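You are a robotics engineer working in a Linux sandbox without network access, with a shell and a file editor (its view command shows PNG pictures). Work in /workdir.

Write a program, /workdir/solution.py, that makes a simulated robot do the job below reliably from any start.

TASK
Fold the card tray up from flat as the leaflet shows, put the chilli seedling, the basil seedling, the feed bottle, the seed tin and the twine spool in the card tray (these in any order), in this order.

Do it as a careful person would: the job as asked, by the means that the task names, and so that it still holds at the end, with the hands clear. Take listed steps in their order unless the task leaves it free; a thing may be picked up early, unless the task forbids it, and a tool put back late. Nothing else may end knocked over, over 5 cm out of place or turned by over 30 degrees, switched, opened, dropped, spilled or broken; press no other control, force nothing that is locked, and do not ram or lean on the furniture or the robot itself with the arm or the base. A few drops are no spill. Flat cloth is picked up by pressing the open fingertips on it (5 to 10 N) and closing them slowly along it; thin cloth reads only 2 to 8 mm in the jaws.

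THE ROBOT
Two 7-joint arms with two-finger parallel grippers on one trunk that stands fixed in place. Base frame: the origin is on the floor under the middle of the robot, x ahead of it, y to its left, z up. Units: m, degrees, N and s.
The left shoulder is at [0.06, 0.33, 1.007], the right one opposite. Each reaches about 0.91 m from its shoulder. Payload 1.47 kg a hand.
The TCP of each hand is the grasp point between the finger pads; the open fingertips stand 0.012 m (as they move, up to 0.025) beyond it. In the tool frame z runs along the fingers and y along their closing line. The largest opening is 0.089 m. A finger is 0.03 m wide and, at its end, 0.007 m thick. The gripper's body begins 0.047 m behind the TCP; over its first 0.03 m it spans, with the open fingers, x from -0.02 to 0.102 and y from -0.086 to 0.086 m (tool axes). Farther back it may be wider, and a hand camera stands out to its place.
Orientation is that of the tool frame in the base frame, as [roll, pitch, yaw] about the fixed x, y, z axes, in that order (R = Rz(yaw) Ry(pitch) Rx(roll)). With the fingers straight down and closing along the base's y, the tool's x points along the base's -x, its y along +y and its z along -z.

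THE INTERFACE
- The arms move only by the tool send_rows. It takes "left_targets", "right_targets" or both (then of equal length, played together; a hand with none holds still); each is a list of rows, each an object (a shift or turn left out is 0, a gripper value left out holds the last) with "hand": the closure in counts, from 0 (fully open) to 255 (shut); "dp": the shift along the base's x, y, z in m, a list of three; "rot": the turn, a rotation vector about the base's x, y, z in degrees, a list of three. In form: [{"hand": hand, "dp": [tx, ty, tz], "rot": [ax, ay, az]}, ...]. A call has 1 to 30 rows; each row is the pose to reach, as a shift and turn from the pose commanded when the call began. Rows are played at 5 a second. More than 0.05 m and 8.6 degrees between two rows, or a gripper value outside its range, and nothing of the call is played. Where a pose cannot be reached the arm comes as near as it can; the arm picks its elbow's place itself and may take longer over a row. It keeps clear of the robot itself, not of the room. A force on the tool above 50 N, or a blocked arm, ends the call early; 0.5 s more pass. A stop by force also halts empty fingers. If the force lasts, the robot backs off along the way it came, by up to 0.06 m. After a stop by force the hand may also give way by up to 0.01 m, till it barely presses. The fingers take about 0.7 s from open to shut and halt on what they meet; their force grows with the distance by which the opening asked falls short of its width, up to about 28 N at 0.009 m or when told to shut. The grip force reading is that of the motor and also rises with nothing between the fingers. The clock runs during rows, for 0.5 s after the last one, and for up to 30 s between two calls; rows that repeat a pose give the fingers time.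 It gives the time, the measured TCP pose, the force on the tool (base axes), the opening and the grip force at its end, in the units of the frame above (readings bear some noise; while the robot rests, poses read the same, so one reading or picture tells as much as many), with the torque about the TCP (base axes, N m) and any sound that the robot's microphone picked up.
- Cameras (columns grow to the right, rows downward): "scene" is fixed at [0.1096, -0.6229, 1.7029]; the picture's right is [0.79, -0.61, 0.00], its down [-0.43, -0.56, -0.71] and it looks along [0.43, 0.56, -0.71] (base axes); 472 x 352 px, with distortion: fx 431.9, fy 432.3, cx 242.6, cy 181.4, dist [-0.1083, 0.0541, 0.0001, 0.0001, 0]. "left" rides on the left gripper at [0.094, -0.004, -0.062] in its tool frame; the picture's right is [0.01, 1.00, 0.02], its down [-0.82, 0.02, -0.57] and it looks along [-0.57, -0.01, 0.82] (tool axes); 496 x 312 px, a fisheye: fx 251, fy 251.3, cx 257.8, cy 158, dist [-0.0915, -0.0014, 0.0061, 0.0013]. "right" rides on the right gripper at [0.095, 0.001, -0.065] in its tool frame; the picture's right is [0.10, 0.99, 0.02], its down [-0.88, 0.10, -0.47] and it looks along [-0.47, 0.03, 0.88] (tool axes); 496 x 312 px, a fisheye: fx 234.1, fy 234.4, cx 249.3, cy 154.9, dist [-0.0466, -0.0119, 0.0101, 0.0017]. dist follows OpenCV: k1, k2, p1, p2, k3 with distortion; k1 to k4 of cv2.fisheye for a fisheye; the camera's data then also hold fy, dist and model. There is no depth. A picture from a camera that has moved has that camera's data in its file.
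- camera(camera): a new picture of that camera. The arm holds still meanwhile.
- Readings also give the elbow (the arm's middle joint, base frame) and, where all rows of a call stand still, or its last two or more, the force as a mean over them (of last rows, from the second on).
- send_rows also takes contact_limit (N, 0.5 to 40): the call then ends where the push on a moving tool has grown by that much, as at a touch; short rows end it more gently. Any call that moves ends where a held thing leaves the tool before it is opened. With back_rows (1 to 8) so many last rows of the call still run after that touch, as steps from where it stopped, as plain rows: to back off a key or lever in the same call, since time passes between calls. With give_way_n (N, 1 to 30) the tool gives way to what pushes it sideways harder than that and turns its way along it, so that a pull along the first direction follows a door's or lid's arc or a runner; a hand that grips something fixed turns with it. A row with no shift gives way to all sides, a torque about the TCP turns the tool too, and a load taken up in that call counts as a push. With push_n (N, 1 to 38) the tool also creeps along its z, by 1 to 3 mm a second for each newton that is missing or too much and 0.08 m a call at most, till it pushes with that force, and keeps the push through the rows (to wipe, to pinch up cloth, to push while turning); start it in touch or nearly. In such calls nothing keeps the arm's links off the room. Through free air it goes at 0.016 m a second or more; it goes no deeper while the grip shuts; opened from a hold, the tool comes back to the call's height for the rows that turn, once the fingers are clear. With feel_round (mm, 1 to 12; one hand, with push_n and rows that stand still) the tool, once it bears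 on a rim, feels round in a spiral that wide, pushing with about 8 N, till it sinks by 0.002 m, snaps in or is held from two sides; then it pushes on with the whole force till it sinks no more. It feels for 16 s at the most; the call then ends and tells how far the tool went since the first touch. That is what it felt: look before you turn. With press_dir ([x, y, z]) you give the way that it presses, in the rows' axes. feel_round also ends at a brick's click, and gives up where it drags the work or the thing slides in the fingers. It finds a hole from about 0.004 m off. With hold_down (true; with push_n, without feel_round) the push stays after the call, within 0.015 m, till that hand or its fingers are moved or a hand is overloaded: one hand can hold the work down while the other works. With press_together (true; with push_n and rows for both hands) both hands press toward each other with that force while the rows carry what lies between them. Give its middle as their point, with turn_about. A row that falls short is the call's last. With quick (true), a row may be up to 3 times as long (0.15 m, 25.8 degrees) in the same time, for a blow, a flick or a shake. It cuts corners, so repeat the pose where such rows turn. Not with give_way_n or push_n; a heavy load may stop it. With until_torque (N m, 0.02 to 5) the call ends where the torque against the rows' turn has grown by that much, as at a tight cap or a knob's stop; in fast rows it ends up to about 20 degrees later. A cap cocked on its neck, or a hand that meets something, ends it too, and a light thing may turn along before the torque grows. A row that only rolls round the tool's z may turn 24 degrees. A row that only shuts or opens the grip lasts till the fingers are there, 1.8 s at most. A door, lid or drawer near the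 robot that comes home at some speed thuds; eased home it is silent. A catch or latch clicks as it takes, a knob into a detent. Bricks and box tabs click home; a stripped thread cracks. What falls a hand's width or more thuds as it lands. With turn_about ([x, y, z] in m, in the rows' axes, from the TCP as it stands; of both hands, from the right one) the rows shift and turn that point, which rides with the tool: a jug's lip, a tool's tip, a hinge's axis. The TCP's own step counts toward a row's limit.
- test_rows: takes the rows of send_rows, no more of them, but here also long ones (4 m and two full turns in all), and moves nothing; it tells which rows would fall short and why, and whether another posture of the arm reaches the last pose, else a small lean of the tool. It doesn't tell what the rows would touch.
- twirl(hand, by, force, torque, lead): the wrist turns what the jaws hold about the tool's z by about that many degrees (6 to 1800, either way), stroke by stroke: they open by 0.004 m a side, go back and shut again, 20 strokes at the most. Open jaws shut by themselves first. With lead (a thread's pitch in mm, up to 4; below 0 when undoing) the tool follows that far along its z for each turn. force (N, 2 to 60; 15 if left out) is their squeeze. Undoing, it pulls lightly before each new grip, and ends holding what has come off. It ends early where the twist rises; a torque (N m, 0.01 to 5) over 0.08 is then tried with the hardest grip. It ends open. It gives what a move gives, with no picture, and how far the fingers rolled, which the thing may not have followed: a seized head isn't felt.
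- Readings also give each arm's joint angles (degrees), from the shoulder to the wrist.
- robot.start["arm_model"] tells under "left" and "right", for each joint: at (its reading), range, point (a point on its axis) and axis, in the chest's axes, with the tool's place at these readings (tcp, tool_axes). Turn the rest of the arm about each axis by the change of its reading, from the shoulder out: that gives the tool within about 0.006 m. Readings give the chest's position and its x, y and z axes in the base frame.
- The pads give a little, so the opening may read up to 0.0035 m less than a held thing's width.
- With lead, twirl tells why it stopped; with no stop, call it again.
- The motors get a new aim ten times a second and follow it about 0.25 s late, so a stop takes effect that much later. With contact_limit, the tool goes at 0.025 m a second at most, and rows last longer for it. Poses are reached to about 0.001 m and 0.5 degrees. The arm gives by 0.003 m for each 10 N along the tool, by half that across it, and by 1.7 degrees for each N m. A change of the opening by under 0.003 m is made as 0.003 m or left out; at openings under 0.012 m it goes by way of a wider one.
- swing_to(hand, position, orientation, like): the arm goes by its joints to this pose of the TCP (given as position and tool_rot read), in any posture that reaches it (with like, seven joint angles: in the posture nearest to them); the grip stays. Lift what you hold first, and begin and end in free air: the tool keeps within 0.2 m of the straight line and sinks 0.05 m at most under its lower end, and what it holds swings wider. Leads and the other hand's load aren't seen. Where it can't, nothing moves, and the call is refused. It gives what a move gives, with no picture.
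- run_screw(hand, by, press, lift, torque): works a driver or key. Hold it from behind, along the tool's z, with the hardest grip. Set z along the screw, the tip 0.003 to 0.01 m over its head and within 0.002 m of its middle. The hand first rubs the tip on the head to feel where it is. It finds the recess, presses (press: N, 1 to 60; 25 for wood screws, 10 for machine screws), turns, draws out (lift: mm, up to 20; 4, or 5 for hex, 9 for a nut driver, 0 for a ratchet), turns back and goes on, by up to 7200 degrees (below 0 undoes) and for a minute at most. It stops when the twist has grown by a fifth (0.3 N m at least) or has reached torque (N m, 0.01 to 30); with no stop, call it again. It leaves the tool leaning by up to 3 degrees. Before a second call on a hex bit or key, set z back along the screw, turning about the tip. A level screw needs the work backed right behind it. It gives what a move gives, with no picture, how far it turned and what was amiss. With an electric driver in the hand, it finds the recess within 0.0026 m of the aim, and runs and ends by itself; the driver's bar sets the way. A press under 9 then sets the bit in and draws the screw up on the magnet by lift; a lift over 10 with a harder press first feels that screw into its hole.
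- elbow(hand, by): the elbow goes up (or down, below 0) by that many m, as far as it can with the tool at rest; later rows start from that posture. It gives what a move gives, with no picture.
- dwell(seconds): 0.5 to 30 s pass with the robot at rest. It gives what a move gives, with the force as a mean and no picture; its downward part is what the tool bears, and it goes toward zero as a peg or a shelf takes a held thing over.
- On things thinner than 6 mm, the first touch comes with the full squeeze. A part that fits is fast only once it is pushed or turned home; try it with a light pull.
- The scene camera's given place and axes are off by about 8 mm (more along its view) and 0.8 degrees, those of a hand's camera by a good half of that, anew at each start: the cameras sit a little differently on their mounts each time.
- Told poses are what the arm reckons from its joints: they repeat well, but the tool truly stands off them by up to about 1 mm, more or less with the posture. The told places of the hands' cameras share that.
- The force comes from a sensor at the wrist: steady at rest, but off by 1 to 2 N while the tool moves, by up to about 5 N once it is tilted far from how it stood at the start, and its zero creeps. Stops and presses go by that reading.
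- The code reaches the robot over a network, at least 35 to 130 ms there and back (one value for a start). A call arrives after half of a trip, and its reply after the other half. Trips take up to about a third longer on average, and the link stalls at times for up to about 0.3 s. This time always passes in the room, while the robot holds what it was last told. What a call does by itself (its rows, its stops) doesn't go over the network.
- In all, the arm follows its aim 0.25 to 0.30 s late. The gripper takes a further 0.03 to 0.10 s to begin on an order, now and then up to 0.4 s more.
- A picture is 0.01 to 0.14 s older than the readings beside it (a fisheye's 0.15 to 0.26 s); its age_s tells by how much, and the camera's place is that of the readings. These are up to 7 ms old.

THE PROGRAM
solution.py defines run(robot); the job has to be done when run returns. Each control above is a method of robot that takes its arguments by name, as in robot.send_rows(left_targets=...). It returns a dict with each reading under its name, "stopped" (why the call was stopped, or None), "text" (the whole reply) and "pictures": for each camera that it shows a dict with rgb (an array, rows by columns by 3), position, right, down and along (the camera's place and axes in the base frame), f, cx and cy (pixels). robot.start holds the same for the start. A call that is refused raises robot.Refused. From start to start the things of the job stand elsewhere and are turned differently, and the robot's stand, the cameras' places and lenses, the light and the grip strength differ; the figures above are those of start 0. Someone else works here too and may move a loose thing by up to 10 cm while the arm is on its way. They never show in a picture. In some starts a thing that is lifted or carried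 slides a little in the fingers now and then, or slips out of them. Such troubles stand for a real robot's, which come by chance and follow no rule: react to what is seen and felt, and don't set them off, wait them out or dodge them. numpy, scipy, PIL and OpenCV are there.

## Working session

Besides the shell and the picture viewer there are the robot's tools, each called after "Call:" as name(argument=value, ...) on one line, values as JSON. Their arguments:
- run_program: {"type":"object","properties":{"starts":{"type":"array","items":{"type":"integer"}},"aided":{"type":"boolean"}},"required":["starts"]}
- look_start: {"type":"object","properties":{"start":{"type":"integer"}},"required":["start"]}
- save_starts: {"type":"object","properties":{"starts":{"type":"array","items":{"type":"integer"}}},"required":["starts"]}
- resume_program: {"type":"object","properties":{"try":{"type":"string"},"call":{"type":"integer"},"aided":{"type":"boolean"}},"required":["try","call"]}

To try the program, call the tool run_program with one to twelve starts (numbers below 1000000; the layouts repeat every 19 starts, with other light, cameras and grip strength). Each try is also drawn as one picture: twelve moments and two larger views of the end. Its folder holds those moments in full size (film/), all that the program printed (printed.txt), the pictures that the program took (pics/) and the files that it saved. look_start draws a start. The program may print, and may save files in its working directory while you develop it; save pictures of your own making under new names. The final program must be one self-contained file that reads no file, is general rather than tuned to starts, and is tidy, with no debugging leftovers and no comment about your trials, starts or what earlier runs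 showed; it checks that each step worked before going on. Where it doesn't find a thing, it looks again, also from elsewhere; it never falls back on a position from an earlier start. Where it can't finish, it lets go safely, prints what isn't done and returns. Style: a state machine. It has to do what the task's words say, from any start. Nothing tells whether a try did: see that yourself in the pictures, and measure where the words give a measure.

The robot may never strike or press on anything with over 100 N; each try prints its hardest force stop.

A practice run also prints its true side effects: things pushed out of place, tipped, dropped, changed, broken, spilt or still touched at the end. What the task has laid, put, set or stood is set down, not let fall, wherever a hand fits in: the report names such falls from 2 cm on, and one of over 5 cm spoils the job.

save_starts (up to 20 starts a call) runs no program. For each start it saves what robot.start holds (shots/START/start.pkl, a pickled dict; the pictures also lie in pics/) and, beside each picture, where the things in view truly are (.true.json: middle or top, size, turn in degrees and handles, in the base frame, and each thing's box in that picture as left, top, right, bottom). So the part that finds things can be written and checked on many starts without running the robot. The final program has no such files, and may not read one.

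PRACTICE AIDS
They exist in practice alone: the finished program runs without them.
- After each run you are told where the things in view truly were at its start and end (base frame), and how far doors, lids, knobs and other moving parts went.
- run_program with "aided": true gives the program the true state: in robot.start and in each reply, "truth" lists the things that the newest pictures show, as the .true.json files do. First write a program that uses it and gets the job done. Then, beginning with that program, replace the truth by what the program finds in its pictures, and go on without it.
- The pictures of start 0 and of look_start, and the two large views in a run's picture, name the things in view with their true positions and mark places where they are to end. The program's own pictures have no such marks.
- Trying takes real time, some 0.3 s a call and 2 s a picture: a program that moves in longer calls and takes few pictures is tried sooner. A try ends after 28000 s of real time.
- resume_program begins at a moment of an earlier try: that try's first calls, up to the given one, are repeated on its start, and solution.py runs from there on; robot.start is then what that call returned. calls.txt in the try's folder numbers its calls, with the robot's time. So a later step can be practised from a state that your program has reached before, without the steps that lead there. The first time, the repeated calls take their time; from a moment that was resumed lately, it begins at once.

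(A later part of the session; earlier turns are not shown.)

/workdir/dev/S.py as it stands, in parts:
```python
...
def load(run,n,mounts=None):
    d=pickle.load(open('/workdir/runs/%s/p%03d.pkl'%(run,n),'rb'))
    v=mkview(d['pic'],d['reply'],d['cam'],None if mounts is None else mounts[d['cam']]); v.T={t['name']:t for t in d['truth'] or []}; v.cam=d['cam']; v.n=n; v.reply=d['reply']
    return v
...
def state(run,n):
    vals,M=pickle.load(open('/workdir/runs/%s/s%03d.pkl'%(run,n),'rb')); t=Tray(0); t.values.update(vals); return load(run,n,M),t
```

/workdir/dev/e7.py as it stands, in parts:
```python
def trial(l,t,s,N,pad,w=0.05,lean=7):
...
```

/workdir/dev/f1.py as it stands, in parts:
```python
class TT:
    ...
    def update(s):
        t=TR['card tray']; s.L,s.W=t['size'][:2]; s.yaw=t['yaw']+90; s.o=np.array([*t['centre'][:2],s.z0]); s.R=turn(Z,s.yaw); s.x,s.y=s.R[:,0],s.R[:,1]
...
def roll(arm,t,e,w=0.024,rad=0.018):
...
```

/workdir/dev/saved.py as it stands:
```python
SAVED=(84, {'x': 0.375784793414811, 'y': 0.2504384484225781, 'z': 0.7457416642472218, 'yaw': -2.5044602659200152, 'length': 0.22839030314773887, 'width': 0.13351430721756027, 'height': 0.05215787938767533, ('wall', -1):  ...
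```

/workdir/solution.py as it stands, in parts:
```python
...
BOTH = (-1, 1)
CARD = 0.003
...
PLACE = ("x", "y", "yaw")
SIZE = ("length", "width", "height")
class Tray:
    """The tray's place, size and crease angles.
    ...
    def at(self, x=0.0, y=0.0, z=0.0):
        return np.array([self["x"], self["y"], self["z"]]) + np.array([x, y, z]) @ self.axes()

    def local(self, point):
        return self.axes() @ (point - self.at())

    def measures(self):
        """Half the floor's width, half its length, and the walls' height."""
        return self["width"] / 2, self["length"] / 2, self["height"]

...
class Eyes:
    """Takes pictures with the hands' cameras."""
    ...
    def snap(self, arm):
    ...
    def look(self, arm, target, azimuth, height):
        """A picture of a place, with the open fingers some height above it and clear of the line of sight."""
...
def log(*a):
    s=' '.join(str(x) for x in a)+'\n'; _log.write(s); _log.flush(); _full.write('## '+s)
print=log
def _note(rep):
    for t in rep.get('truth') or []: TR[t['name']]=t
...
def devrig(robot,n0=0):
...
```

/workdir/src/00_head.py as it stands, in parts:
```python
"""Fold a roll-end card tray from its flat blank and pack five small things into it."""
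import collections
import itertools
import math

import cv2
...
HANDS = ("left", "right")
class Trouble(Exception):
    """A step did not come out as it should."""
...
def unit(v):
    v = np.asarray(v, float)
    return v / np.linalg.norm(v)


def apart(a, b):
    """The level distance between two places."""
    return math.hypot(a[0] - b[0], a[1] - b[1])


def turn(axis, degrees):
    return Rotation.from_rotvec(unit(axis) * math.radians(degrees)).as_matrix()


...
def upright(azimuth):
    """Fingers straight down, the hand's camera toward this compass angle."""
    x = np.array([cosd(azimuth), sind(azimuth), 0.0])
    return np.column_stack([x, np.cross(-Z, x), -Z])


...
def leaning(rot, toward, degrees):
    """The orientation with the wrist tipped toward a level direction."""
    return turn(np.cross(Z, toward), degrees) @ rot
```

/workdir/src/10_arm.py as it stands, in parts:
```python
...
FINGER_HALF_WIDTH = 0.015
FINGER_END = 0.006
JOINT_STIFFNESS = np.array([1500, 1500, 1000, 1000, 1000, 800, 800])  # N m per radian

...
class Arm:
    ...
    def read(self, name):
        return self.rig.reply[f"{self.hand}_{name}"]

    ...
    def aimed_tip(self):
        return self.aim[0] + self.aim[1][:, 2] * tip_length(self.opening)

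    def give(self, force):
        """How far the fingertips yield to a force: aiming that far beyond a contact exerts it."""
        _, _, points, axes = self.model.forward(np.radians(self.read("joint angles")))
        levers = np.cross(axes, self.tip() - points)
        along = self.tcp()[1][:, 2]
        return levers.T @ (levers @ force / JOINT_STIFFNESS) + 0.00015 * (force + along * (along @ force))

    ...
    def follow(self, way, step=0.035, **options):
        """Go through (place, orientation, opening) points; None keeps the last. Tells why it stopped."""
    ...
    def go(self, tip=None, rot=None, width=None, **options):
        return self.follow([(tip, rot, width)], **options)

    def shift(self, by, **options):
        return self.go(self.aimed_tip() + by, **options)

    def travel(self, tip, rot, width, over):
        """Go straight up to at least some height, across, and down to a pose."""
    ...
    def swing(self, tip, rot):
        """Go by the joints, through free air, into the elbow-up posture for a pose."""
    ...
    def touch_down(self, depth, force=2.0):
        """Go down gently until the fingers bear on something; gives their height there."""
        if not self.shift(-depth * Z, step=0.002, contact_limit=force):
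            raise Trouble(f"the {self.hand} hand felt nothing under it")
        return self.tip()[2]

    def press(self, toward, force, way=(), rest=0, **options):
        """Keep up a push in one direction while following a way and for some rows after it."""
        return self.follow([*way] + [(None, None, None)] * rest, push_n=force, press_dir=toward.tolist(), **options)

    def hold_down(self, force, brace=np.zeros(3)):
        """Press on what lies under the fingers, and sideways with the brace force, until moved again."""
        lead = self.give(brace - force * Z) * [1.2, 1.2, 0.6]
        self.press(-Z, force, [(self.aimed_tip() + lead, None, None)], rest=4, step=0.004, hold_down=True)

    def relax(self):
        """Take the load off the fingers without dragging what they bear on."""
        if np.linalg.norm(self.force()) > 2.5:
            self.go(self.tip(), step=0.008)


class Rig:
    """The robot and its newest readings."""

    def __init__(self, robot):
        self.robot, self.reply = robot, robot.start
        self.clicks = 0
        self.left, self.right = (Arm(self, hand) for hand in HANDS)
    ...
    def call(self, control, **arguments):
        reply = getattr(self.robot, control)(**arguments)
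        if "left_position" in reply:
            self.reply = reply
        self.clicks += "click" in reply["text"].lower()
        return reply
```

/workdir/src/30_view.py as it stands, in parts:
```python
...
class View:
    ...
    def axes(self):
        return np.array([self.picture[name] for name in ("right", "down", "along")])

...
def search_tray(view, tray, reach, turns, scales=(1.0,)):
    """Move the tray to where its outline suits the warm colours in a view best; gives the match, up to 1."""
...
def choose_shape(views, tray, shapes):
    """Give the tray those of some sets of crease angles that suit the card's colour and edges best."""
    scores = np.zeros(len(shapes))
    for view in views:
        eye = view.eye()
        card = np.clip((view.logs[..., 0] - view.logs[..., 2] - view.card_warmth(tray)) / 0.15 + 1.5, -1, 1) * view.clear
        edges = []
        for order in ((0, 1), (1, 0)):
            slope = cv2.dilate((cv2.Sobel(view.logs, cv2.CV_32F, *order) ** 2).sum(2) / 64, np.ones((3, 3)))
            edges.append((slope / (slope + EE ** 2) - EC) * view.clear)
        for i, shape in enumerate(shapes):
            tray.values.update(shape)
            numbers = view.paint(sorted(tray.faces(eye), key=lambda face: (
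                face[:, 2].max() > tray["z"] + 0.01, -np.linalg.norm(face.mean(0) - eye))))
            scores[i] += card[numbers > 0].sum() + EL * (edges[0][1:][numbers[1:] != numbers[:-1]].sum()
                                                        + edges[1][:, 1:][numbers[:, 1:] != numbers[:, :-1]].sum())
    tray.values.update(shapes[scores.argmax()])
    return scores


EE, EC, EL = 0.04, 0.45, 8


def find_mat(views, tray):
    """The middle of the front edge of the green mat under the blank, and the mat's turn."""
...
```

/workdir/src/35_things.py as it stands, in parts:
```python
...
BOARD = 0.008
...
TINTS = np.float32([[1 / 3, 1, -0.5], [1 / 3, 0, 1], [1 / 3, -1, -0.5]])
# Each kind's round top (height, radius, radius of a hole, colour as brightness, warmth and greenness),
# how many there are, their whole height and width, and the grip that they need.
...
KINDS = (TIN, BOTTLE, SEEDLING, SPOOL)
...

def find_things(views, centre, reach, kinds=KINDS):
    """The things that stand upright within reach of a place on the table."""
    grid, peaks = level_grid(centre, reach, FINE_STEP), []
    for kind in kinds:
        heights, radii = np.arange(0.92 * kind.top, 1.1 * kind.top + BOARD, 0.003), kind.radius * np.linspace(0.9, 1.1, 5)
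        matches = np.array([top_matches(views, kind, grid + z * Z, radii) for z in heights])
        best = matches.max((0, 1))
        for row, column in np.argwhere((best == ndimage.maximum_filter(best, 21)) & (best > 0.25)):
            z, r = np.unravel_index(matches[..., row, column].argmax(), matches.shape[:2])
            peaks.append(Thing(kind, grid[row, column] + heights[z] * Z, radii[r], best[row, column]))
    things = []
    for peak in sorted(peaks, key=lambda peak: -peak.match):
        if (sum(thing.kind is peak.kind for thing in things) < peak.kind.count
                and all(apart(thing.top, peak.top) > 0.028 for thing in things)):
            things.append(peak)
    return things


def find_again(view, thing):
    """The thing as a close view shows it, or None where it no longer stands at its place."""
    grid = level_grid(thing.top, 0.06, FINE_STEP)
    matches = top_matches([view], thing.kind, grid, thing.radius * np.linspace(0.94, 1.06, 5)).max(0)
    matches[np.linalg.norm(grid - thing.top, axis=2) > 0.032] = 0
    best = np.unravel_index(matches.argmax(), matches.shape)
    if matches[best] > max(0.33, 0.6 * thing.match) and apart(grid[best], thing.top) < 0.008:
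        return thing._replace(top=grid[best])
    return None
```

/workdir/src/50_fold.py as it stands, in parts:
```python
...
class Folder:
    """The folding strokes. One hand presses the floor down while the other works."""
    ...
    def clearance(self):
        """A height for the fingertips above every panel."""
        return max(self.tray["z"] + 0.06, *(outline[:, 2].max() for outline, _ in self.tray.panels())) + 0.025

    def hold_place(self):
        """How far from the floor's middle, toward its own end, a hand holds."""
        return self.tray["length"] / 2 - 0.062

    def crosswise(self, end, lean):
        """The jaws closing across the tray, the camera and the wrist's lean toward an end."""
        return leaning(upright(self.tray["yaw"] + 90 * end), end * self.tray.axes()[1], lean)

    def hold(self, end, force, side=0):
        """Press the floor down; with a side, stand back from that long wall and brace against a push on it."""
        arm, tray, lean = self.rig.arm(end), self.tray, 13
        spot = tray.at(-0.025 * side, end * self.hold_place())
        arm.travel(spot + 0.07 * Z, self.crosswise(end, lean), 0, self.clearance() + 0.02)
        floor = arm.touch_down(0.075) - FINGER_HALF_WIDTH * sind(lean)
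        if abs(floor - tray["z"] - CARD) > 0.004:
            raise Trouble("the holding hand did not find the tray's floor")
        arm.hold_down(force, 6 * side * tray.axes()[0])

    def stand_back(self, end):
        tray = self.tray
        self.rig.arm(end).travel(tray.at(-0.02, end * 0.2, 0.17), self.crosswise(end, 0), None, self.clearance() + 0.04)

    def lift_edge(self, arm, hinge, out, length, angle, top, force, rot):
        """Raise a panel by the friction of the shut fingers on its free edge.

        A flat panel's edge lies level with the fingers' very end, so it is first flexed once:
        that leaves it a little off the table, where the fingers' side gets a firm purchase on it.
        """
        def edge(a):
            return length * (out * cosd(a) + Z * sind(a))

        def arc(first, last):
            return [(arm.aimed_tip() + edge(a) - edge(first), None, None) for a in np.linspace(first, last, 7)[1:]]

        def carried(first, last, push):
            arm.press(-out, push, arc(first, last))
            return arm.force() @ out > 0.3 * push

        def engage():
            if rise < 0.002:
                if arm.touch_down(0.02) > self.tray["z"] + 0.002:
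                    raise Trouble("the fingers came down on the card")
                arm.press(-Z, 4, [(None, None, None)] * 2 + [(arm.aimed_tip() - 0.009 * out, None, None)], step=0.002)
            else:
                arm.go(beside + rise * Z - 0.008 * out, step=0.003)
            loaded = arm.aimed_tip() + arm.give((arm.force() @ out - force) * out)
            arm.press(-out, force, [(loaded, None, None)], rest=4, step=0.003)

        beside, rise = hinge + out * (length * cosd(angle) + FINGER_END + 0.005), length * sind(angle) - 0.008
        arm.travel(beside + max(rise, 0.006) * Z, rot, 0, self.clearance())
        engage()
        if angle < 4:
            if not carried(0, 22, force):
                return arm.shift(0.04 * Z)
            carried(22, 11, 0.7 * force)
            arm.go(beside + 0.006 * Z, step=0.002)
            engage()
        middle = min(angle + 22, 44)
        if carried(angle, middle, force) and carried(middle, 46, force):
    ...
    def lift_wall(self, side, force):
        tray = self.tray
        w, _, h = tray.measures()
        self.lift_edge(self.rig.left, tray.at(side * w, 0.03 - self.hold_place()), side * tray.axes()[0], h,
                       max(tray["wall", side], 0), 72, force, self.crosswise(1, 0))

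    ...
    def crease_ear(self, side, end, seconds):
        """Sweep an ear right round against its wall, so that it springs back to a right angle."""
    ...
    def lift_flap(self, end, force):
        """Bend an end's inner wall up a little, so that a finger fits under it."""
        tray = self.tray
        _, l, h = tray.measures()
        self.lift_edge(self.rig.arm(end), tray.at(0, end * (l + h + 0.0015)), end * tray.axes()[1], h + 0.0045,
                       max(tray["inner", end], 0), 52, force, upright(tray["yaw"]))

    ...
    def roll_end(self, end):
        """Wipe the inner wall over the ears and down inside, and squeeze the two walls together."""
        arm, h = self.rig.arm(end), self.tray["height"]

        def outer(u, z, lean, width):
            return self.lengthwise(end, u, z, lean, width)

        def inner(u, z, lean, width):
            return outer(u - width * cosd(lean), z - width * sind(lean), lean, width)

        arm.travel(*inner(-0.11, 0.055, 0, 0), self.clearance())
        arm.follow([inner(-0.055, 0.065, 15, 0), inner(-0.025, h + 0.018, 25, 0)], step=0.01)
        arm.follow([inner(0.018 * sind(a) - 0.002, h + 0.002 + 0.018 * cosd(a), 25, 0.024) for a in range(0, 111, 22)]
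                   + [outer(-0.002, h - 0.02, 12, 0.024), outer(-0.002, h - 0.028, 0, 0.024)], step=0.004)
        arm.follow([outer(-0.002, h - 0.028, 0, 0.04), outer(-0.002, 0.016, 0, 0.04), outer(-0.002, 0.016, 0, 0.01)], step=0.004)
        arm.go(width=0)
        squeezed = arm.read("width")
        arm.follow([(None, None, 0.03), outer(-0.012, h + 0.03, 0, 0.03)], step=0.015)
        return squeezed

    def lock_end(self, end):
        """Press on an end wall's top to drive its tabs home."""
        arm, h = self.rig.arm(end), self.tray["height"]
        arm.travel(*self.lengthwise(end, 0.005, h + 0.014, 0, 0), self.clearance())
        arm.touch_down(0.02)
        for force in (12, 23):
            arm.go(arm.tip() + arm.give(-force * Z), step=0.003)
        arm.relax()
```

```bash
cd /workdir && cat > dev/ed.py <<'EOF'
def sub(f,a,b):
    f='/workdir/'+f; s=open(f).read(); assert s.count(a)==1,(f,a,s.count(a)); open(f,'w').write(s.replace(a,b))
def between(f,a,b,new):
    f='/workdir/'+f; s=open(f).read(); i=s.index(a); j=s.index(b,i+1) if b else len(s); open(f,'w').write(s[:i]+new+s[j:])
EOF
cd dev && python3 - <<'EOF'
from ed import *
f='src/30_view.py'
sub(f,"EE ** 2) - EC)","0.04 ** 2) - 0.45)"); sub(f,'''    return scores


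EE, EC, EL = 0.04, 0.45, 8
''','')
between(f,"            scores[i] += card","    tray.values.update(shapes[scores",'''            drawn = edges[0][1:][numbers[1:] != numbers[:-1]].sum() + edges[1][:, 1:][numbers[:, 1:] != numbers[:, :-1]].sum()
            scores[i] += card[numbers > 0].sum() + 8 * drawn
''')
f='src/10_arm.py'
between(f,"    def hold_down(","    def relax",'''    def hold_down(self, force, brace=np.zeros(3)):
        """Press on what lies under the fingers, and sideways with the brace force, until moved again."""
        while np.linalg.norm(self.give(brace - force * Z)) > MOST_GIVE:
            force, brace = 0.97 * force, 0.97 * brace
        lead = self.give(brace - force * Z) * [1.1, 1.1, 0.6]
        if self.press(-Z, force, [(self.aimed_tip() + lead, None, None)], rest=4, step=0.004, hold_down=True):
            raise Trouble(f"the {self.hand} hand could not hold the tray down")

    def drag(self, shifts, force):
        """Press on the card under the fingers and slide it over the table."""
        start = self.tip() + self.give(-force * Z)
        lead = self.give(0.38 * force * unit(shifts[-1]))
        self.go(start, step=0.004)
        self.press(-Z, force, [(start + lead + by, None, None) for by in shifts], rest=2, step=0.008)
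        self.relax()

''')
sub(f,"JOINT_STIFFNESS =","MOST_GIVE = 0.026\nJOINT_STIFFNESS =")
sub(f,'''self.clicks += "click" in reply["text"].lower()''','''self.clicks += sum(line.count("click") for line in reply["text"].splitlines() if line.startswith("heard"))''')
f='src/50_fold.py'
between(f,"    def hold(self","    def lift_edge",'''    def stand_back(self, end):
        place = np.array([0.42, 0.13 + 0.35 * end, self.tray["z"] + 0.2])
        if np.linalg.norm(self.rig.arm(end).tip() - place) > 0.01:
            self.rig.arm(end).travel(place, upright(90 * end), None, place[2])

    def land(self, arm, spot, rot, tolerance=0.004):
        """Bring the shut fingers down on flat card; gives the height of the table under it."""
        above = self.clearance() - self.tray["z"] if self.tray["wall", -1] > 10 else 0.03
        arm.travel(spot + min(above, 0.07) * Z, rot, 0, self.tray["z"] + 0.14)
        table = arm.touch_down(0.08) - FINGER_HALF_WIDTH * abs(rot[2, 0]) - CARD
        if abs(table - self.tray["z"]) > tolerance:
            raise Trouble(f"the {arm.hand} hand did not come down on flat card")
        return table

    def hold(self, end, side):
        """Press the floor down; with a side, stand back from that long wall and brace against a push on it."""
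        arm, tray = self.rig.arm(end), self.tray
        self.land(arm, tray.at(-0.025 * side, end * self.hold_place()), self.crosswise(end, 13))
        arm.hold_down(35 if side else 28, 7 * side * tray.axes()[0])

    def holds(self, end, side):
        arm = self.rig.arm(end)
        return arm.force()[2] > 12 and apart(arm.tip(), self.tray.at(-0.025 * side, end * self.hold_place())) < 0.016

    def slide(self, by):
        tray = self.tray
        self.land(self.rig.left, tray.at(), upright(45))
        self.rig.left.drag([1.1 * by], 12)
        tray["x"], tray["y"], _ = tray.at() + by

    def swivel(self, degrees):
        """Turn the tray about the right hand's fingers."""
        tray, l = self.tray, self.tray["length"] / 2
        flat = tray["outer", 1] + tray["top", 1] < 10
        pivot, spot = tray.at(0, -self.hold_place()), tray.at(0, l + 0.075 if flat else l - 0.035)
        self.land(self.rig.right, pivot, leaning(upright(-90), -Y, 18))
        self.rig.right.hold_down(10)
        self.land(self.rig.left, spot, upright(90))
        self.rig.left.drag([turn(Z, a) @ (spot - pivot) + pivot - spot for a in np.linspace(0, 1.1 * degrees, 7)[1:]], 15)
        tray["x"], tray["y"], _ = turn(Z, degrees) @ (tray.at() - pivot) + pivot
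        tray["yaw"] += degrees

''')
sub(f,'''max(tray["inner", end], 0), 52''','''tray["top", end] + tray["inner", end], 52''')
sub(f,'''max(tray["wall", side], 0), 72''','''tray["wall", side], 72''')
sub(f,'''arm.follow([outer(-0.002, h - 0.028, 0, 0.04), outer(-0.002, 0.016, 0, 0.04), outer(-0.002, 0.016, 0, 0.01)], step=0.004)''',
'''arm.follow([outer(-0.002, z, 0, width) for z, width in ((h - 0.028, 0.04), (0.011, 0.04), (0.011, 0.026), (0.016, 0.01))],
                   step=0.004)''')
EOF
cd .. && cat > src/60_pack.py <<'EOF'
# ---------------------------------------------------------------- packing

class Packer:
    """Moves the things with the right hand."""

    def __init__(self, rig, eyes, tray):
        self.arm, self.eyes, self.tray = rig.right, eyes, tray

    @staticmethod
    def orientation(azimuth):
        """The wrist leans a little away from the camera, which lifts the camera and lengthens the reach."""
        rot = upright(azimuth)
        return leaning(rot, -rot[:, 0], 12)

    def obstacles(self, things):
        """The things and the tray's walls as upright posts: x, y, top and radius."""
        tray = self.tray
        w, l, h = tray.measures()
        corners = np.array([(-w, -l + 0.008), (w, -l + 0.008), (w, l - 0.008), (-w, l - 0.008)])
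        rim = np.linspace(corners, np.roll(corners, -1, 0), 25).reshape(-1, 2)
        return np.array([[*tray.at(x, y, h + CARD), 0.002] for x, y in rim]
                        + [[*(t.top + (t.kind.height - t.kind.top) * Z), t.kind.width / 2] for t in things])

    @staticmethod
    def room(tip, azimuth, width, posts):
        """The least gap between the posts and the hand's fingers, knuckles, links and camera."""
        x, y, depth = ((posts[:, :3] - tip) @ upright(azimuth)).T
        gaps = []
        for back, front, side, bottom in ((-0.023, 0.015, width / 2 + 0.011, 0), (-0.034, 0.012, width / 2 + 0.026, 0.036),
                                          (-0.04, 0.007, width / 2 + 0.05, 0.06), (0, 0.11, 0.05, 0.074)):
            level = np.hypot(x - x.clip(back, front), y - y.clip(-side, side)) - posts[:, 3]
            gaps.append(np.maximum(level, bottom + depth).min())
        return min(gaps)

    def best_pose(self, tip, width, azimuths, others):
        """The gap that the roomiest reachable azimuth leaves round the hand, and that azimuth."""
        posts = self.obstacles(others)
        ranked = sorted(((min(self.room(tip, a, width, posts), 0.015) - abs(a) * 1e-5, a) for a in azimuths), reverse=True)
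        for gap, azimuth in ranked:
            if all(self.arm.model.reaches(tip + up * Z, self.orientation(azimuth), 0.005) for up in (0, 0.11)):
                return gap, azimuth
        return -1.0, 0.0

    def grip_point(self, thing):
        base = np.clip(thing.top[2] - thing.kind.top, self.tray["z"], self.tray["z"] + BOARD)
        return np.r_[thing.top[:2], base + thing.kind.grip_height]

    def grasp(self, thing, things):
        return self.best_pose(self.grip_point(thing), thing.kind.width + 0.016, range(-90, 91, 10),
                              [other for other in things if other is not thing])

    def carrying_height(self, kind):
        return self.tray["z"] + 0.105 + kind.grip_height

    def has_hold(self):
        return self.arm.read("finger_force") > 0.8 and self.arm.read("width") > 0.022

    def release(self, kind):
        self.arm.go(width=kind.width + 0.011, step=0.005)
        self.arm.go(np.r_[self.arm.aimed_tip()[:2], self.tray["z"] + 0.12], step=0.015)

    def pick(self, thing, things):
        """Check from just above that the thing is still there, close on it gently and lift it."""
        arm, kind = self.arm, thing.kind
        gap, azimuth = self.grasp(thing, things)
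        if gap < -0.004:
            raise Trouble(f"there is no way to grip the {kind.name}")
        hover = np.r_[thing.top[:2], self.tray["z"] + 0.108]
        arm.travel(hover, self.orientation(azimuth), kind.width + 0.016, hover[2] + 0.02)
        thing = find_again(self.eyes.snap(arm), thing)
        if thing is None:
            raise Trouble(f"the {kind.name} is no longer where it was")
        arm.go(np.r_[thing.top[:2], hover[2] - 0.005])
        if arm.go(self.grip_point(thing), step=0.005, contact_limit=3):
            raise Trouble(f"the fingers met something on their way down to the {kind.name}")
        arm.go(width=kind.width + 0.003, step=0.005)
        while arm.read("finger_force") < kind.grip and arm.opening > 0.024:
            arm.follow([(None, None, arm.opening - 0.0034), (None, None, None)])
        if self.has_hold() and not arm.shift(0.02 * Z, step=0.005):
            arm.go(np.r_[arm.aimed_tip()[:2], self.carrying_height(kind)], step=0.015)
        if not self.has_hold():
            self.release(kind)
            raise Trouble(f"the {kind.name} is not in the jaws")

    def free_place(self, kind, things):
        """Where and how to set a thing down: toward a corner of the tray, or in its middle once those are taken."""
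        tray = self.tray
        w, l, _ = tray.measures()
        corners = [(side * (w - 0.033), end * (l - 0.057)) for side in BOTH for end in BOTH]
        for places in (corners, [(0, 0)], itertools.product(np.linspace(0.03 - w, w - 0.03, 5), np.linspace(0.04 - l, l - 0.04, 9))):
            tips = [tray.at(x, y, CARD + kind.grip_height) for x, y in places]
            options = [(*self.best_pose(tip, kind.width + 0.011, tray["yaw"] + np.arange(-75, 91, 15), things), tip)
                       for tip in tips if all(apart(tip, thing.top) > 0.043 for thing in things)]
            gap, azimuth, tip = max(options, key=lambda option: option[0], default=(-1.0, 0.0, None))
            if gap > 0:
                return tip, self.orientation(azimuth)
        raise Trouble(f"there is no room in the tray for the {kind.name}")

    def set_down(self, kind, tip, rot):
        """Carry the held thing over a place, lower it until it stands, and let go."""
        arm = self.arm
        for point, step in ((np.r_[tip[:2], self.carrying_height(kind)], 0.02), (tip + 0.02 * Z, 0.01)):
            stopped = arm.go(point, rot, step=step)
            if not self.has_hold():
                self.release(kind)
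                raise Trouble(f"the {kind.name} slipped out of the jaws")
            if stopped:
                raise Trouble(f"the arm stopped with the {kind.name} in hand")
        for _ in range(3):
            before = arm.tip()[2]
            if not arm.go(tip - 0.006 * Z, step=0.002, contact_limit=1.5) or min(before, tip[2] + 0.004) < arm.tip()[2] + 0.002 and before < arm.tip()[2] + 0.002 or arm.tip()[2] < tip[2] + 0.004:
                break
        arm.relax()
        self.release(kind)


EOF
cat > src/70_job.py <<'EOF'
# ---------------------------------------------------------------- the state machine

class State(enum.Enum):
    FIND_BLANK = "finding the blank"
    MEASURE = "measuring the blank"
    FIND_THINGS = "finding the things"
    SLIDE = "sliding the tray into reach"
    SWIVEL = "turning the tray square"
    HOLD = "holding the tray down"
    LIFT_WALL = "lifting a long wall"
    CREASE_WALL = "creasing a long wall"
    FOLD_EAR = "folding an ear in"
    SQUARE_WALL = "setting a long wall upright"
    LIFT_FLAP = "lifting an inner wall"
    RAISE_END = "raising an end wall"
    ROLL_END = "rolling an inner wall in"
    LOCK_END = "pressing the tabs home"
    PICK = "picking a thing up"
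    PUT = "putting a thing in the tray"
    DONE = "done"


def end_shapes(end, outers, bends):
    """Crease angles of an end, from its outer wall's angle and the whole bend of the two creases beyond."""
    return [{("outer", end): outer, ("top", end): min(bend, 10 + bend / 2, 88), ("inner", end): bend - min(bend, 10 + bend / 2, 88)}
            for outer in outers for bend in bends]


class Job:
    """Each state is a method that does one step, looks at what came of it and returns the next state with its arguments."""

    def __init__(self, robot):
        self.rig, self.tray = Rig(robot), Tray(table=0.74)
        self.eyes, self.folder = Eyes(self.rig), Folder(self.rig, self.tray)
        self.packer = Packer(self.rig, self.eyes, self.tray)
        self.mat_edge, self.mat_yaw, self.nearest_thing = None, 0.0, 0.0
        self.things, self.locked, self.in_hand = [], set(), None
        self.visits = collections.Counter()

    def run(self):
        step = (State.FIND_BLANK,)
        while step[0] is not State.DONE and self.visits[step] < 6:
            self.visits[step] += 1
            try:
                step = getattr(self, step[0].name.lower())(*step[1:])
            except (Trouble, self.rig.robot.Refused) as trouble:
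                print(f"While {step[0].value}: {trouble}")
                step = self.recover(step)
        self.finish(step[0])

    def recover(self, step):
        """Get the hands out of the way and choose the state that looks afresh."""
        if self.in_hand and self.packer.has_hold():
            return step
        self.in_hand = None
        self.hands_clear()
        if step[0] in (State.FIND_BLANK, State.MEASURE):
            return (State.FIND_BLANK,)
        if step[0] in (State.FIND_THINGS, State.PICK, State.PUT):
            return State.FIND_THINGS, len(self.packed())
        return (State.FIND_TRAY,)

    def hands_clear(self):
        for arm in (self.rig.left, self.rig.right):
            if arm.read("width") > arm.opening + 0.0015:
                arm.go(width=arm.read("width") + 0.02)
        for arm in sorted((self.rig.left, self.rig.right), key=lambda arm: arm.force()[2]):
            self.folder.stand_back(arm.end)

    def finish(self, state):
        if self.in_hand and self.packer.has_hold():
            with contextlib.suppress(Trouble):
                self.packer.set_down(*self.in_hand)
        self.hands_clear()
        if state is State.DONE:
            print("The tray is folded and all five things stand in it.")
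            return
        print(f"Gave up while {state.value}.")
        if len(self.locked) < 2:
            print("Not done: the tray is not fully folded.")
        for kind in KINDS:
            missing = kind.count - sum(thing.kind is kind for thing in self.packed())
            if missing:
                print(f"Not done: {missing} x {kind.name} not seen standing in the tray.")

    # ---- what comes next

    def next_fold(self):
        """The first step of the leaflet that the tray still lacks."""
        tray = self.tray
        for side in BOTH:
            if max(tray["ear", side, end] for end in BOTH) < 45 and tray["wall", side] < 66:
                return State.LIFT_WALL if tray["wall", side] < 24 else State.CREASE_WALL, side
        for end, side in itertools.product((1, -1), BOTH):
            if tray["ear", side, end] < 70:
                return State.FOLD_EAR, side, end
        end = 1 if -1 in self.locked else -1
        for side in BOTH:
            if tray["wall", side] < 86 and tray["outer", end] < 20 and self.visits[State.SQUARE_WALL, side, end] < 2:
                return State.SQUARE_WALL, side, end
        if tray["outer", end] >= 20:
            return State.ROLL_END, end
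        return State.LIFT_FLAP if tray["top", end] < 10 else State.RAISE_END, end

    def next_step(self):
        """The next fold or pick, or first what it needs: the tray in the right place and a hand holding it."""
        if len(self.locked) == 2:
            return self.misplaced(PACKING_PLACE) or (State.FIND_THINGS, 0)
        step = self.next_fold()
        walls = step[0] in (State.LIFT_WALL, State.CREASE_WALL)
        holder, side = (-1, step[1]) if walls else (-step[-1], 0)
        place = WALLS_PLACE if walls or step[0] is State.FOLD_EAR or holder < 0 else RIGHT_END_PLACE
        return self.misplaced(place) or (step if self.folder.holds(holder, side) else (State.HOLD, holder, side, place))

    def way_to(self, place):
        """The shift that brings the right hand's hold on the tray to where it belongs at a working place."""
        depth, gap = place
        ahead, left, _ = turn(Z, self.mat_yaw).T
        goal = self.mat_edge + depth * ahead + (self.nearest_thing + gap) * left
        goal += ahead * np.clip(0.43 - goal[0], 0, 0.035)
        return (goal - self.folder.hold_place() * left - self.tray.at(0, -self.folder.hold_place())) * [1, 1, 0]

    def misplaced(self, place):
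        if np.linalg.norm(self.way_to(place)) > 0.014 + 0.003 * self.visits[State.SLIDE, place]:
            return State.SLIDE, place
        if abs(self.tray["yaw"] - self.mat_yaw) > (5 if self.tray["wall", -1] < 10 else 12) + self.visits[State.SWIVEL,]:
            return (State.SWIVEL,)
        return None

    def packed(self):
        w, l, _ = self.tray.measures()
        return [thing for thing in self.things if (np.abs(self.tray.local(thing.top)[:2]) < [w, l]).all()]

    # ---- looking

    def observe(self, end, azimuth, offset=0.12):
        """Look at the tray from over one end, and bring its place and the creases there up to date."""
        tray, before = self.tray, dict(self.tray.values)
        choices = [[{("wall", side): a} for a in range(0, 121, 3)] for side in BOTH]
        if end not in self.locked:
            choices.append(end_shapes(end, range(0, 91, 10), (0, 6, 11, 16, 22, 30, 45, *range(60, 181, 20))))
            choices += [[{("ear", side, end): a} for a in range(-60, 151, 5)]
                        for side in BOTH if tray["outer", end] < 20 and tray["wall", side] > 60]
        for retry, (azimuth, height) in enumerate(((azimuth, 0.18), (20, 0.25), (70, 0.3))):
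            view = self.eyes.look(self.rig.arm(end), tray.at(0, end * offset), self.mat_yaw + end * azimuth, height)
            if retry or not offset:
                search_tray(view, tray, 0.14, range(-30, 31, 5))
            for reaches in ((10, 5), (4, 3)):
                fit_tray([view], tray, PLACE, reaches=reaches)
                for shapes in choices:
                    choose_shape([view], tray, shapes)
            if fit_tray([view], tray, PLACE, reaches=(4, 3)) > 0.7:
                return
            tray.values.update(before)
        raise Trouble("the tray does not look as it should")

    def find_blank(self):
        tray, left = self.tray, self.rig.left
        if self.visits[State.FIND_BLANK,] == 1:
            left.swing(np.array([0.45, 0.28, 1.04]), upright(90))
            self.rig.right.swing(np.array([0.42, -0.25, 1.0]), upright(-90))
        for x, y, azimuth in ((0.45, 0.22, 90), (0.55, 0.2, 0), (0.45, 0.05, 60), (0.45, 0.38, 30)):
            tray.values.update(Tray(tray["z"]).values, x=x + 0.05, y=y)
            view = self.eyes.look(left, np.array([x, y, tray["z"]]), azimuth, 0.3)
            if (search_tray(view, tray, 0.3, range(-84, 91, 6), (0.95, 1.05)) > 0.25
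                    and fit_tray([view], tray, PLACE + SIZE, [view.mount], (14, 8, 4, 3)) > 0.7):
                return (State.MEASURE,)
            view.mount[:] = 0
        raise Trouble("the blank is not to be seen")

    def measure(self):
        """Feel the table's height, then fit the blank's size and both cameras' mounts to views from all round."""
        tray, views = self.tray, []
        tray["z"] = self.folder.land(self.rig.left, tray.at(), upright(45), tolerance=0.025)
        for end in (1, -1):
            self.folder.stand_back(-end)
            looks = [(0.1, -80, 0.2), (0.08, 0, 0.15), (0.1, 90, 0.18)] + [(-0.03, 90, 0.3), (0, 0, 0.28)] * (end > 0)
            views += [self.eyes.look(self.rig.arm(end), tray.at() + end * y * Y, end * azimuth, height)
                      for y, azimuth, height in looks]
        if fit_tray(views, tray, PLACE + SIZE, list(self.eyes.mounts.values()), (18, 12, 8, 4, 3)) < 0.85:
            raise Trouble("the views of the blank do not agree")
        self.mat_edge, self.mat_yaw = find_mat(views[3:5], tray)
        return State.FIND_THINGS, None

    def find_tray(self):
        for end in (1, -1):
            self.observe(end, 0, offset=0.06)
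            self.folder.stand_back(end)
        return self.next_step()

    def find_things(self, count):
        """Look for the things beside the mat and, once some count of them is packed, in the tray."""
        ahead, left, _ = turn(Z, self.mat_yaw).T
        self.folder.stand_back(1)
        beside, self.things = self.mat_edge + 0.18 * ahead - 0.28 * left, []
        for centre in [self.tray.at()] * bool(count) + [beside + shift for shift in (0, 0.12 * left, -0.12 * left, 0.12 * ahead)]:
            views = [self.eyes.look(self.rig.right, centre + x * ahead, self.mat_yaw + azimuth, 0.21)
                     for x, azimuth in ((0.05, -90), (0, 0), (-0.05, 90))]
            self.things = distinct(self.things + find_things(views, centre, 0.24))
            if len(self.things) == 5:
                break
        else:
            if not self.things or len(self.packed()) == len(self.things):
                raise Trouble("not all five things are to be seen")
        if len(self.locked) < 2:
            self.nearest_thing = max((thing.top - self.mat_edge) @ left for thing in self.things)
            return self.next_step()
        return (State.DONE,) if len(self.packed()) == 5 else (State.PICK, len(self.packed()))

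    # ---- laying the tray out

    def slide(self, place):
        self.folder.stand_back(-1)
        self.folder.slide(self.way_to(place))
        self.observe(1, 20, offset=0)
        return self.next_step()

    def swivel(self):
        self.folder.stand_back(1)
        self.folder.swivel(self.mat_yaw - self.tray["yaw"])
        self.folder.stand_back(-1)
        self.observe(1, 20, offset=0)
        return self.next_step()

    def hold(self, end, side, _place):
        if abs(self.tray.local(self.rig.arm(-end).tip())[1]) < 0.1:
            self.folder.stand_back(-end)
        self.folder.hold(end, side)
        self.observe(-end, 90)
        return self.next_step()

    # ---- folding

    def lift_wall(self, side):
        self.folder.lift_wall(side, 13 + self.visits[State.LIFT_WALL, side])
        self.tray["wall", side] = 36
        self.observe(1, 90)
        return self.next_step()

    def crease_wall(self, side):
        self.folder.crease_wall(side, 160, 5 * self.visits[State.CREASE_WALL, side])
        self.tray.values.update({("wall", side): 81, ("ear", side, -1): -35, ("ear", side, 1): -35})
        self.observe(1, 90)
        return self.next_step()

    def fold_ear(self, side, end):
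        self.folder.crease_ear(side, end, self.visits[State.FOLD_EAR, side, end])
        self.tray["ear", side, end] = 90
        self.observe(end, 90)
        return self.next_step()

    def square_wall(self, side, end):
        self.folder.square_wall(side, end)
        self.tray["wall", side] = 90
        self.observe(end, 0, offset=0.14)
        return self.next_step()

    def lift_flap(self, end):
        self.folder.lift_flap(end, 9 + self.visits[State.LIFT_FLAP, end])
        self.tray["top", end] = 15
        self.observe(end, 0, offset=0.14)
        return self.next_step()

    def raise_end(self, end):
        self.folder.raise_end(end)
        self.tray["outer", end] = 40
        self.observe(end, 0, offset=0.14)
        return self.next_step()

    def roll_end(self, end):
        self.rig.clicks = 0
        if self.folder.roll_end(end) < 0.013:
            self.tray.values.update(end_shapes(end, [90], [180])[0])
            return State.LOCK_END, end
        self.observe(end, 0, offset=0.14)
        return self.next_step()

    def lock_end(self, end):
        self.folder.lock_end(end)
        self.observe(end, 0, offset=0.14)
        if self.tray["outer", end] > 80 and self.tray["inner", end] > 70 and self.rig.clicks:
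            self.locked.add(end)
        return self.next_step()

    # ---- packing

    def pick(self, count):
        waiting = [thing for thing in self.things if all(thing is not other for other in self.packed())]
        thing = max(waiting, key=lambda thing: min(self.packer.grasp(thing, self.things)[0], 0.008) - 0.004 * (thing.kind is BOTTLE))
        self.packer.pick(thing, self.things)
        self.in_hand = thing.kind, self.packer.grip_point(thing), self.rig.right.aim[1]
        return State.PUT, count

    def put(self, count):
        kind = self.in_hand[0]
        self.packer.set_down(kind, *self.packer.free_place(kind, self.packed()))
        self.in_hand = None
        return State.FIND_THINGS, count + 1


def run(robot):
    Job(robot).run()
EOF
cd dev && python3 - <<'EOF'
from ed import *
f='src/70_job.py'
sub(f,'''    FIND_THINGS = ''','''    FIND_TRAY = "finding the tray again"
    FIND_THINGS = ''')
sub(f,'''class State(''','''# Working places for the tray's middle: how far behind the mat's front edge, and how far from the nearest thing.
WALLS_PLACE, RIGHT_END_PLACE, PACKING_PLACE = (0.14, 0.28), (0.14, 0.355), (0.1, 0.195)


class State(''')
f='src/60_pack.py'
between(f,"            if not arm.go(tip - 0.006","        arm.relax()",'''            arm.go(tip - 0.006 * Z, step=0.002, contact_limit=1.5)
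            if not tip[2] + 0.004 < arm.tip()[2] < before - 0.002:
                break
''')
f='src/35_things.py'
between(f,"# Each kind's","KINDS =",'''# Each kind's round top (height, radius, radius of a hole, colour as brightness, warmth and greenness), how many
# there are, their whole height and width, the squeeze that they need and the fingertips' height over their foot.
Kind = collections.namedtuple("Kind", "name top radius hole colour count height width grip grip_height")
TIN = Kind("seed tin", 0.041, 0.0195, 0, (0.57, 0.0, 0.0), 1, 0.044, 0.040, 8.0, 0.018)
BOTTLE = Kind("feed bottle", 0.077, 0.0103, 0, (0.1, -0.12, 0.42), 1, 0.08, 0.035, 8.0, 0.026)
SEEDLING = Kind("seedling", 0.035, 0.018, 0, (-0.55, 0.35, 0.1), 2, 0.08, 0.038, 2.3, 0.012)
SPOOL = Kind("twine spool", 0.049, 0.0175, 0.0053, (0.0, 0.34, 0.0), 1, 0.052, 0.038, 8.0, 0.02)
''')
between(f,"    things = []\n    for peak","def find_again",'''    return distinct(peaks)


def distinct(candidates):
    """The best matches: no two at one place, and no more of a kind than there are."""
    things = []
    for candidate in sorted(candidates, key=lambda thing: -thing.match):
        if (sum(thing.kind is candidate.kind for thing in things) < candidate.kind.count
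                and all(apart(thing.top, candidate.top) > 0.028 for thing in things)):
            things.append(candidate)
    return things


''')
sub(f,"reach, kinds=KINDS)","reach)"); sub(f,"for kind in kinds:","for kind in KINDS:")
sub('src/00_head.py',"import collections\n","import collections\nimport contextlib\nimport enum\n")
EOF
cd .. && cat > dev/j.py <<'EOF'
ITEMS=('chilli seedling','basil seedling','feed bottle','seed tin','twine spool')
def truekey(k):
    S={-1:'front',1:'back'}; E={-1:'right',1:'left'}
    if k[0]=='wall': return 'card tray %s wall'%S[k[1]]
    if k[0]=='ear': return 'card tray %s %s ear'%(E[k[2]],S[k[1]])
    return 'card tray %s %s'%(E[k[1]],{'outer':'outer wall','top':'wall top','inner':'inner wall'}[k[0]])
_last={}
def summary(j,name):
    t=j.tray; T=TR.get('card tray'); out=[]
    if name in('find_things','pick','put'):
        if name=='find_things':
            for th in j.things:
                e=min([apart(th.top,TR[n]['centre']) for n in ITEMS if n in TR and th.kind.name in n],default=0)
                out.append('%s%.2f%s'%(th.kind.name[-3:],th.match,'/e%.0f'%(e*1e3) if e>0.0025 else ''))
        if name=='pick' and j.in_hand: out.append('%s w%.4f %.1fN'%(j.in_hand[0].name,j.rig.right.read('width'),j.rig.right.read('finger_force')))
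        return ' '.join(out)
    if T: out.append('e%.1f,%.1f,%.1f'%(*((t.at()[:2]-T['centre'][:2])*1e3),t['yaw']-T['yaw']-90))
    if name=='measure': out.append('LWh %s %s mat %s %.0f'%(np.array([t[k] for k in SIZE]),T and T['size'][:2],j.mat_edge,j.mat_yaw))
    if name in('slide','swivel'): out.append('at %s %.0f'%(t.at()[:2],t['yaw']))
    for k,a in t.values.items():
        if isinstance(k,tuple):
            tv=TR.get(truekey(k),{}).get('now'); p=_last.get(k,(0,0))
            if abs(a-p[0])>4 or (tv is not None and abs(tv-(p[1] or 0))>6):
                out.append('%s=%.0f%s'%(''.join(w[0] for w in truekey(k).split()[2:]),a,'' if tv is None or abs(tv-a)<5 else '(%.0f)'%tv)); _last[k]=(a,tv)
    return ' '.join(out)+' s%.2f'%_share[0]
_share=[0]; _fit=fit_tray
def fit_tray(*a,**k):
    _share[0]=_fit(*a,**k); return _share[0]
def _wrap(name):
    f=getattr(Job,name)
    def g(self,*a):
        n0=NC[0]
        pickle.dump(dict(step=(name,a),tray={k:float(v) for k,v in self.tray.values.items()},mounts={k:v.tolist() for k,v in self.eyes.mounts.items()},
            mat=(None if self.mat_edge is None else self.mat_edge.tolist(),float(self.mat_yaw),float(self.nearest_thing)),locked=self.locked),open('j%03d.pkl'%n0,'wb'))
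        try: return f(self,*a)
        finally: log('[%d] %.0fs %s%s %s'%(n0,self.rig.reply['clock'],name,str(a).replace(' ',''),summary(self,name)))
    setattr(Job,name,g)
for _s in State:
    if _s is not State.DONE: _wrap(_s.name.lower())
def run(robot):
    try:
        if 'SAVED' not in globals():
            _note(robot.start); return Job(robot).run()
        n,S=SAVED; g=devrig(robot,n); j=Job(robot)
        for a,b in((j.rig.left,g.left),(j.rig.right,g.right)): a.aim,a.crept=b.aim,b.crept
        j.tray.values.update(S['tray']); j.locked=S['locked']; j.mat_edge,j.mat_yaw,j.nearest_thing=np.array(S['mat'][0]),*S['mat'][1:]
        for h in HANDS: j.eyes.mounts[h][:]=S['mounts'][h]
        if 'trial' in globals(): return trial(j)
        j.run((State[S['step'][0].upper()],*S['step'][1]))
    except Exception: log(traceback.format_exc())
EOF
cat > dev/sv <<'EOF'
#!/usr/bin/env python3
import sys,pickle
S=pickle.load(open('/workdir/runs/%s/j%03d.pkl'%(sys.argv[1],int(sys.argv[2])),'rb'))
open('/workdir/dev/saved.py','w').write('SAVED=%r\n'%((int(sys.argv[2]),S),)); print(S['step'])
EOF
cd dev && python3 - <<'EOF'
from ed import *
sub('src/70_job.py','''    def run(self):
        step = (State.FIND_BLANK,)
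''','''    def run(self, step=(State.FIND_BLANK,)):
''')
EOF
cd .. && dev/mk dev/j.py && python3 -m pyflakes solution.py 2>&1 | head
```

```text
python3.13: No module named pyflakes
```

Call:
run_program(starts=[0,3], aided=true)

```text
start 0: the program ran to its end; ended at 384 s after 177 calls; force stops 0; side effects: none; picture: runs/033_start0/film.png
truly, at the start (base frame, m): card tray middle [0.674, 0.212, 0.742], turned -115.0 degrees; chilli seedling middle [0.533, -0.104, 0.788], turned -71.0 degrees; card tray inside top [0.677, 0.211, 0.743], turned -115.0 degrees; basil seedling middle [0.546, -0.194, 0.788], turned -173.0 degrees; feed bottle middle [0.67, -0.109, 0.787], turned 93.0 degrees; seed tin middle [0.594, -0.126, 0.768], turned -28.0 degrees; twine spool middle [0.62, -0.201, 0.774], turned 152.0 degrees; card tray right front ear middle [0.532, 0.122, 0.742], turned to 0.0 degrees (shut 90.0, open 0.0); card tray front wall middle [0.59, 0.251, 0.742], turned to 0.0 degrees (shut 90.0, open 0.0); card tray right outer wall middle [0.614, 0.081, 0.742], turned to 0.0 degrees (shut 90.0, open 0.0); card tray right wall top middle [0.601, 0.053, 0.742], turned to 0.0 degrees (shut 90.0, open 0.0); card tray right inner wall middle [0.588, 0.026, 0.742], turned to 0.0 degrees (shut 90.0, open 0.0); card tray right back ear middle [0.697, 0.046, 0.742], turned to 0.0 degrees (shut 90.0, open 0.0); seed cloth middle [0.708, -0.396, 0.765], its own corners [[0.617, -0.353, 0.754], [0.682, -0.398, 0.741], [0.794, -0.435, 0.741], [0.711, -0.355, 0.779]], 14% lying open; card tray left front ear middle [0.651, 0.379, 0.742], turned to 0.0 degrees (shut 90.0, open 0.0); card tray back wall middle [0.758, 0.174, 0.742], turned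 to 0.0 degrees (shut 90.0, open 0.0)
truly, at the end (base frame, m): card tray middle [0.626, 0.194, 0.742], turned -107.0 degrees; chilli seedling middle [0.533, -0.104, 0.788], turned -71.0 degrees; card tray inside top [0.63, 0.193, 0.743], turned -107.0 degrees; basil seedling middle [0.546, -0.194, 0.788], turned -173.0 degrees; feed bottle middle [0.67, -0.109, 0.787], turned 93.0 degrees; seed tin middle [0.594, -0.126, 0.768], turned -28.0 degrees; twine spool middle [0.62, -0.201, 0.774], turned 152.0 degrees; parts board middle [0.589, -0.152, 0.744], turned -93.0 degrees; card tray left front ear middle [0.581, 0.357, 0.742], turned to 0.0 degrees (shut 90.0, open 0.0); card tray right inner wall middle [0.565, -0.002, 0.742], turned to -0.0 degrees (shut 90.0, open 0.0); card tray left inner wall middle [0.687, 0.391, 0.742], turned to 0.1 degrees (shut 90.0, open 0.0); card tray left wall top middle [0.678, 0.362, 0.742], turned to -0.0 degrees (shut 90.0, open 0.0); card tray front wall middle [0.538, 0.222, 0.742], turned to 0.0 degrees (shut 90.0, open 0.0); card tray left outer wall middle [0.669, 0.332, 0.742], turned to 0.0 degrees (shut 90.0, open 0.0); card tray right wall top middle [0.574, 0.027, 0.742], turned to -0.0 degrees (shut 90.0, open 0.0); card tray right front ear middle [0.497, 0.086, 0.742], turned to 0.0 degrees (shut 90.0, open 0.0)
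truly, parts that move: card tray right front ear turns from 90 (shut) to 0 (open) degrees: 0 at the start, 0 to 0 on the way, 0 at the end; card tray front wall turns from 90 (shut) to 0 (open) degrees: 0 at the start, 0 to 0.1 on the way, 0 at the end; card tray right outer wall turns from 90 (shut) to 0 (open) degrees: 0 at the start, 0 to 0.1 on the way, 0.1 at the end; card tray right wall top turns from 90 (shut) to 0 (open) degrees: 0 at the start, 0 to 0 on the way, -0 at the end; card tray right inner wall turns from 90 (shut) to 0 (open) degrees: 0 at the start, 0 to 0 on the way, -0 at the end; card tray right back ear turns from 90 (shut) to 0 (open) degrees: 0 at the start, 0 to 0 on the way, 0 at the end; card tray left front ear turns from 90 (shut) to 0 (open) degrees: 0 at the start, 0 to 0 on the way, 0 at the end; card tray back wall turns from 90 (shut) to 0 (open) degrees: 0 at the start, 0 to 0 on the way, 0 at the end

start 3: the program ran to its end; ended at 1164 s after 536 calls; force stops 1, the hardest at 50 N; side effects: none; picture: runs/033_start3/film.png
truly, at the start (base frame, m): card tray middle [0.437, 0.192, 0.748], turned -134.0 degrees; chilli seedling middle [0.375, -0.056, 0.795], turned -22.0 degrees; card tray inside top [0.44, 0.189, 0.749], turned -134.0 degrees; basil seedling middle [0.385, -0.135, 0.795], turned -145.0 degrees; feed bottle middle [0.53, -0.12, 0.793], turned -110.0 degrees; seed tin middle [0.439, -0.091, 0.776], turned -68.0 degrees; twine spool middle [0.454, -0.157, 0.78], turned 176.0 degrees; card tray back wall middle [0.503, 0.128, 0.748], turned to 0.0 degrees (shut 90.0, open 0.0); card tray front wall middle [0.371, 0.256, 0.748], turned to 0.0 degrees (shut 90.0, open 0.0);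 card tray right outer wall middle [0.34, 0.093, 0.748], turned to 0.0 degrees (shut 90.0, open 0.0); parts board middle [0.431, -0.117, 0.75], turned -108.0 degrees; card tray right back ear middle [0.406, 0.03, 0.748], turned to 0.0 degrees (shut 90.0, open 0.0); card tray right front ear middle [0.276, 0.156, 0.748], turned to 0.0 degrees (shut 90.0, open 0.0); card tray right wall top middle [0.32, 0.071, 0.748], turned to 0.0 degrees (shut 90.0, open 0.0); card tray left outer wall middle [0.533, 0.291, 0.748], turned to 0.0 degrees (shut 90.0, open 0.0); card tray left back ear middle [0.598, 0.227, 0.748], turned to 0.0 degrees (shut 90.0, open 0.0)
truly, at the end (base frame, m): card tray middle [0.406, 0.138, 0.748], turned -96.0 degrees; chilli seedling middle [0.374, -0.056, 0.795], turned -22.0 degrees; card tray inside top [0.41, 0.138, 0.749], turned -96.0 degrees; basil seedling middle [0.406, 0.139, 0.79], turned -106.0 degrees; feed bottle middle [0.531, -0.12, 0.793], turned -110.0 degrees; seed tin middle [0.378, 0.197, 0.771], turned -44.0 degrees; twine spool middle [0.367, 0.088, 0.775], turned 170.0 degrees; parts board middle [0.431, -0.117, 0.75], turned -108.0 degrees; card tray left wall top middle [0.418, 0.246, 0.801], turned to 90.4 degrees (shut 90.0, open 0.0); card tray left outer wall middle [0.418, 0.249, 0.775], turned to 89.5 degrees (shut 90.0, open 0.0); card tray left inner wall middle [0.417, 0.242, 0.775], turned to 88.9 degrees (shut 90.0, open 0.0); card tray right wall top middle [0.395, 0.03, 0.801], turned to 87.4 degrees (shut 90.0, open 0.0); card tray right outer wall middle [0.395, 0.027, 0.775], turned to 89.5 degrees (shut 90.0, open 0.0); card tray right inner wall middle [0.395, 0.034, 0.775], turned to 91.8 degrees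 (shut 90.0, open 0.0); seed cloth middle [0.634, -0.351, 0.771], its own corners [[0.535, -0.33, 0.76], [0.609, -0.359, 0.747], [0.727, -0.37, 0.747], [0.627, -0.311, 0.785]], 14% lying open; card tray front wall middle [0.341, 0.145, 0.775], turned to 90.6 degrees (shut 90.0, open 0.0)
truly, parts that move: card tray back wall turns from 90 (shut) to 0 (open) degrees: 0 at the start, 0 to 158.6 on the way, 90.6 at the end; card tray front wall turns from 90 (shut) to 0 (open) degrees: 0 at the start, 0 to 160.1 on the way, 90.6 at the end; card tray right outer wall turns from 90 (shut) to 0 (open) degrees: 0 at the start, 0 to 90.3 on the way, 89.5 at the end; card tray right back ear turns from 90 (shut) to 0 (open) degrees: 0 at the start, -71.3 to 168 on the way, 89.6 at the end; card tray right front ear turns from 90 (shut) to 0 (open) degrees: 0 at the start, -76.3 to 172 on the way, 89.6 at the end; card tray right wall top turns from 90 (shut) to 0 (open) degrees: 0 at the start, 0 to 97.8 on the way, 87.4 at the end; card tray left outer wall turns from 90 (shut) to 0 (open) degrees: 0 at the start, 0 to 90.6 on the way, 89.5 at the end; card tray left back ear turns from 90 (shut) to 0 (open) degrees: 0 at the start, -71.3 to 172 on the way, 89.6 at the end
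```

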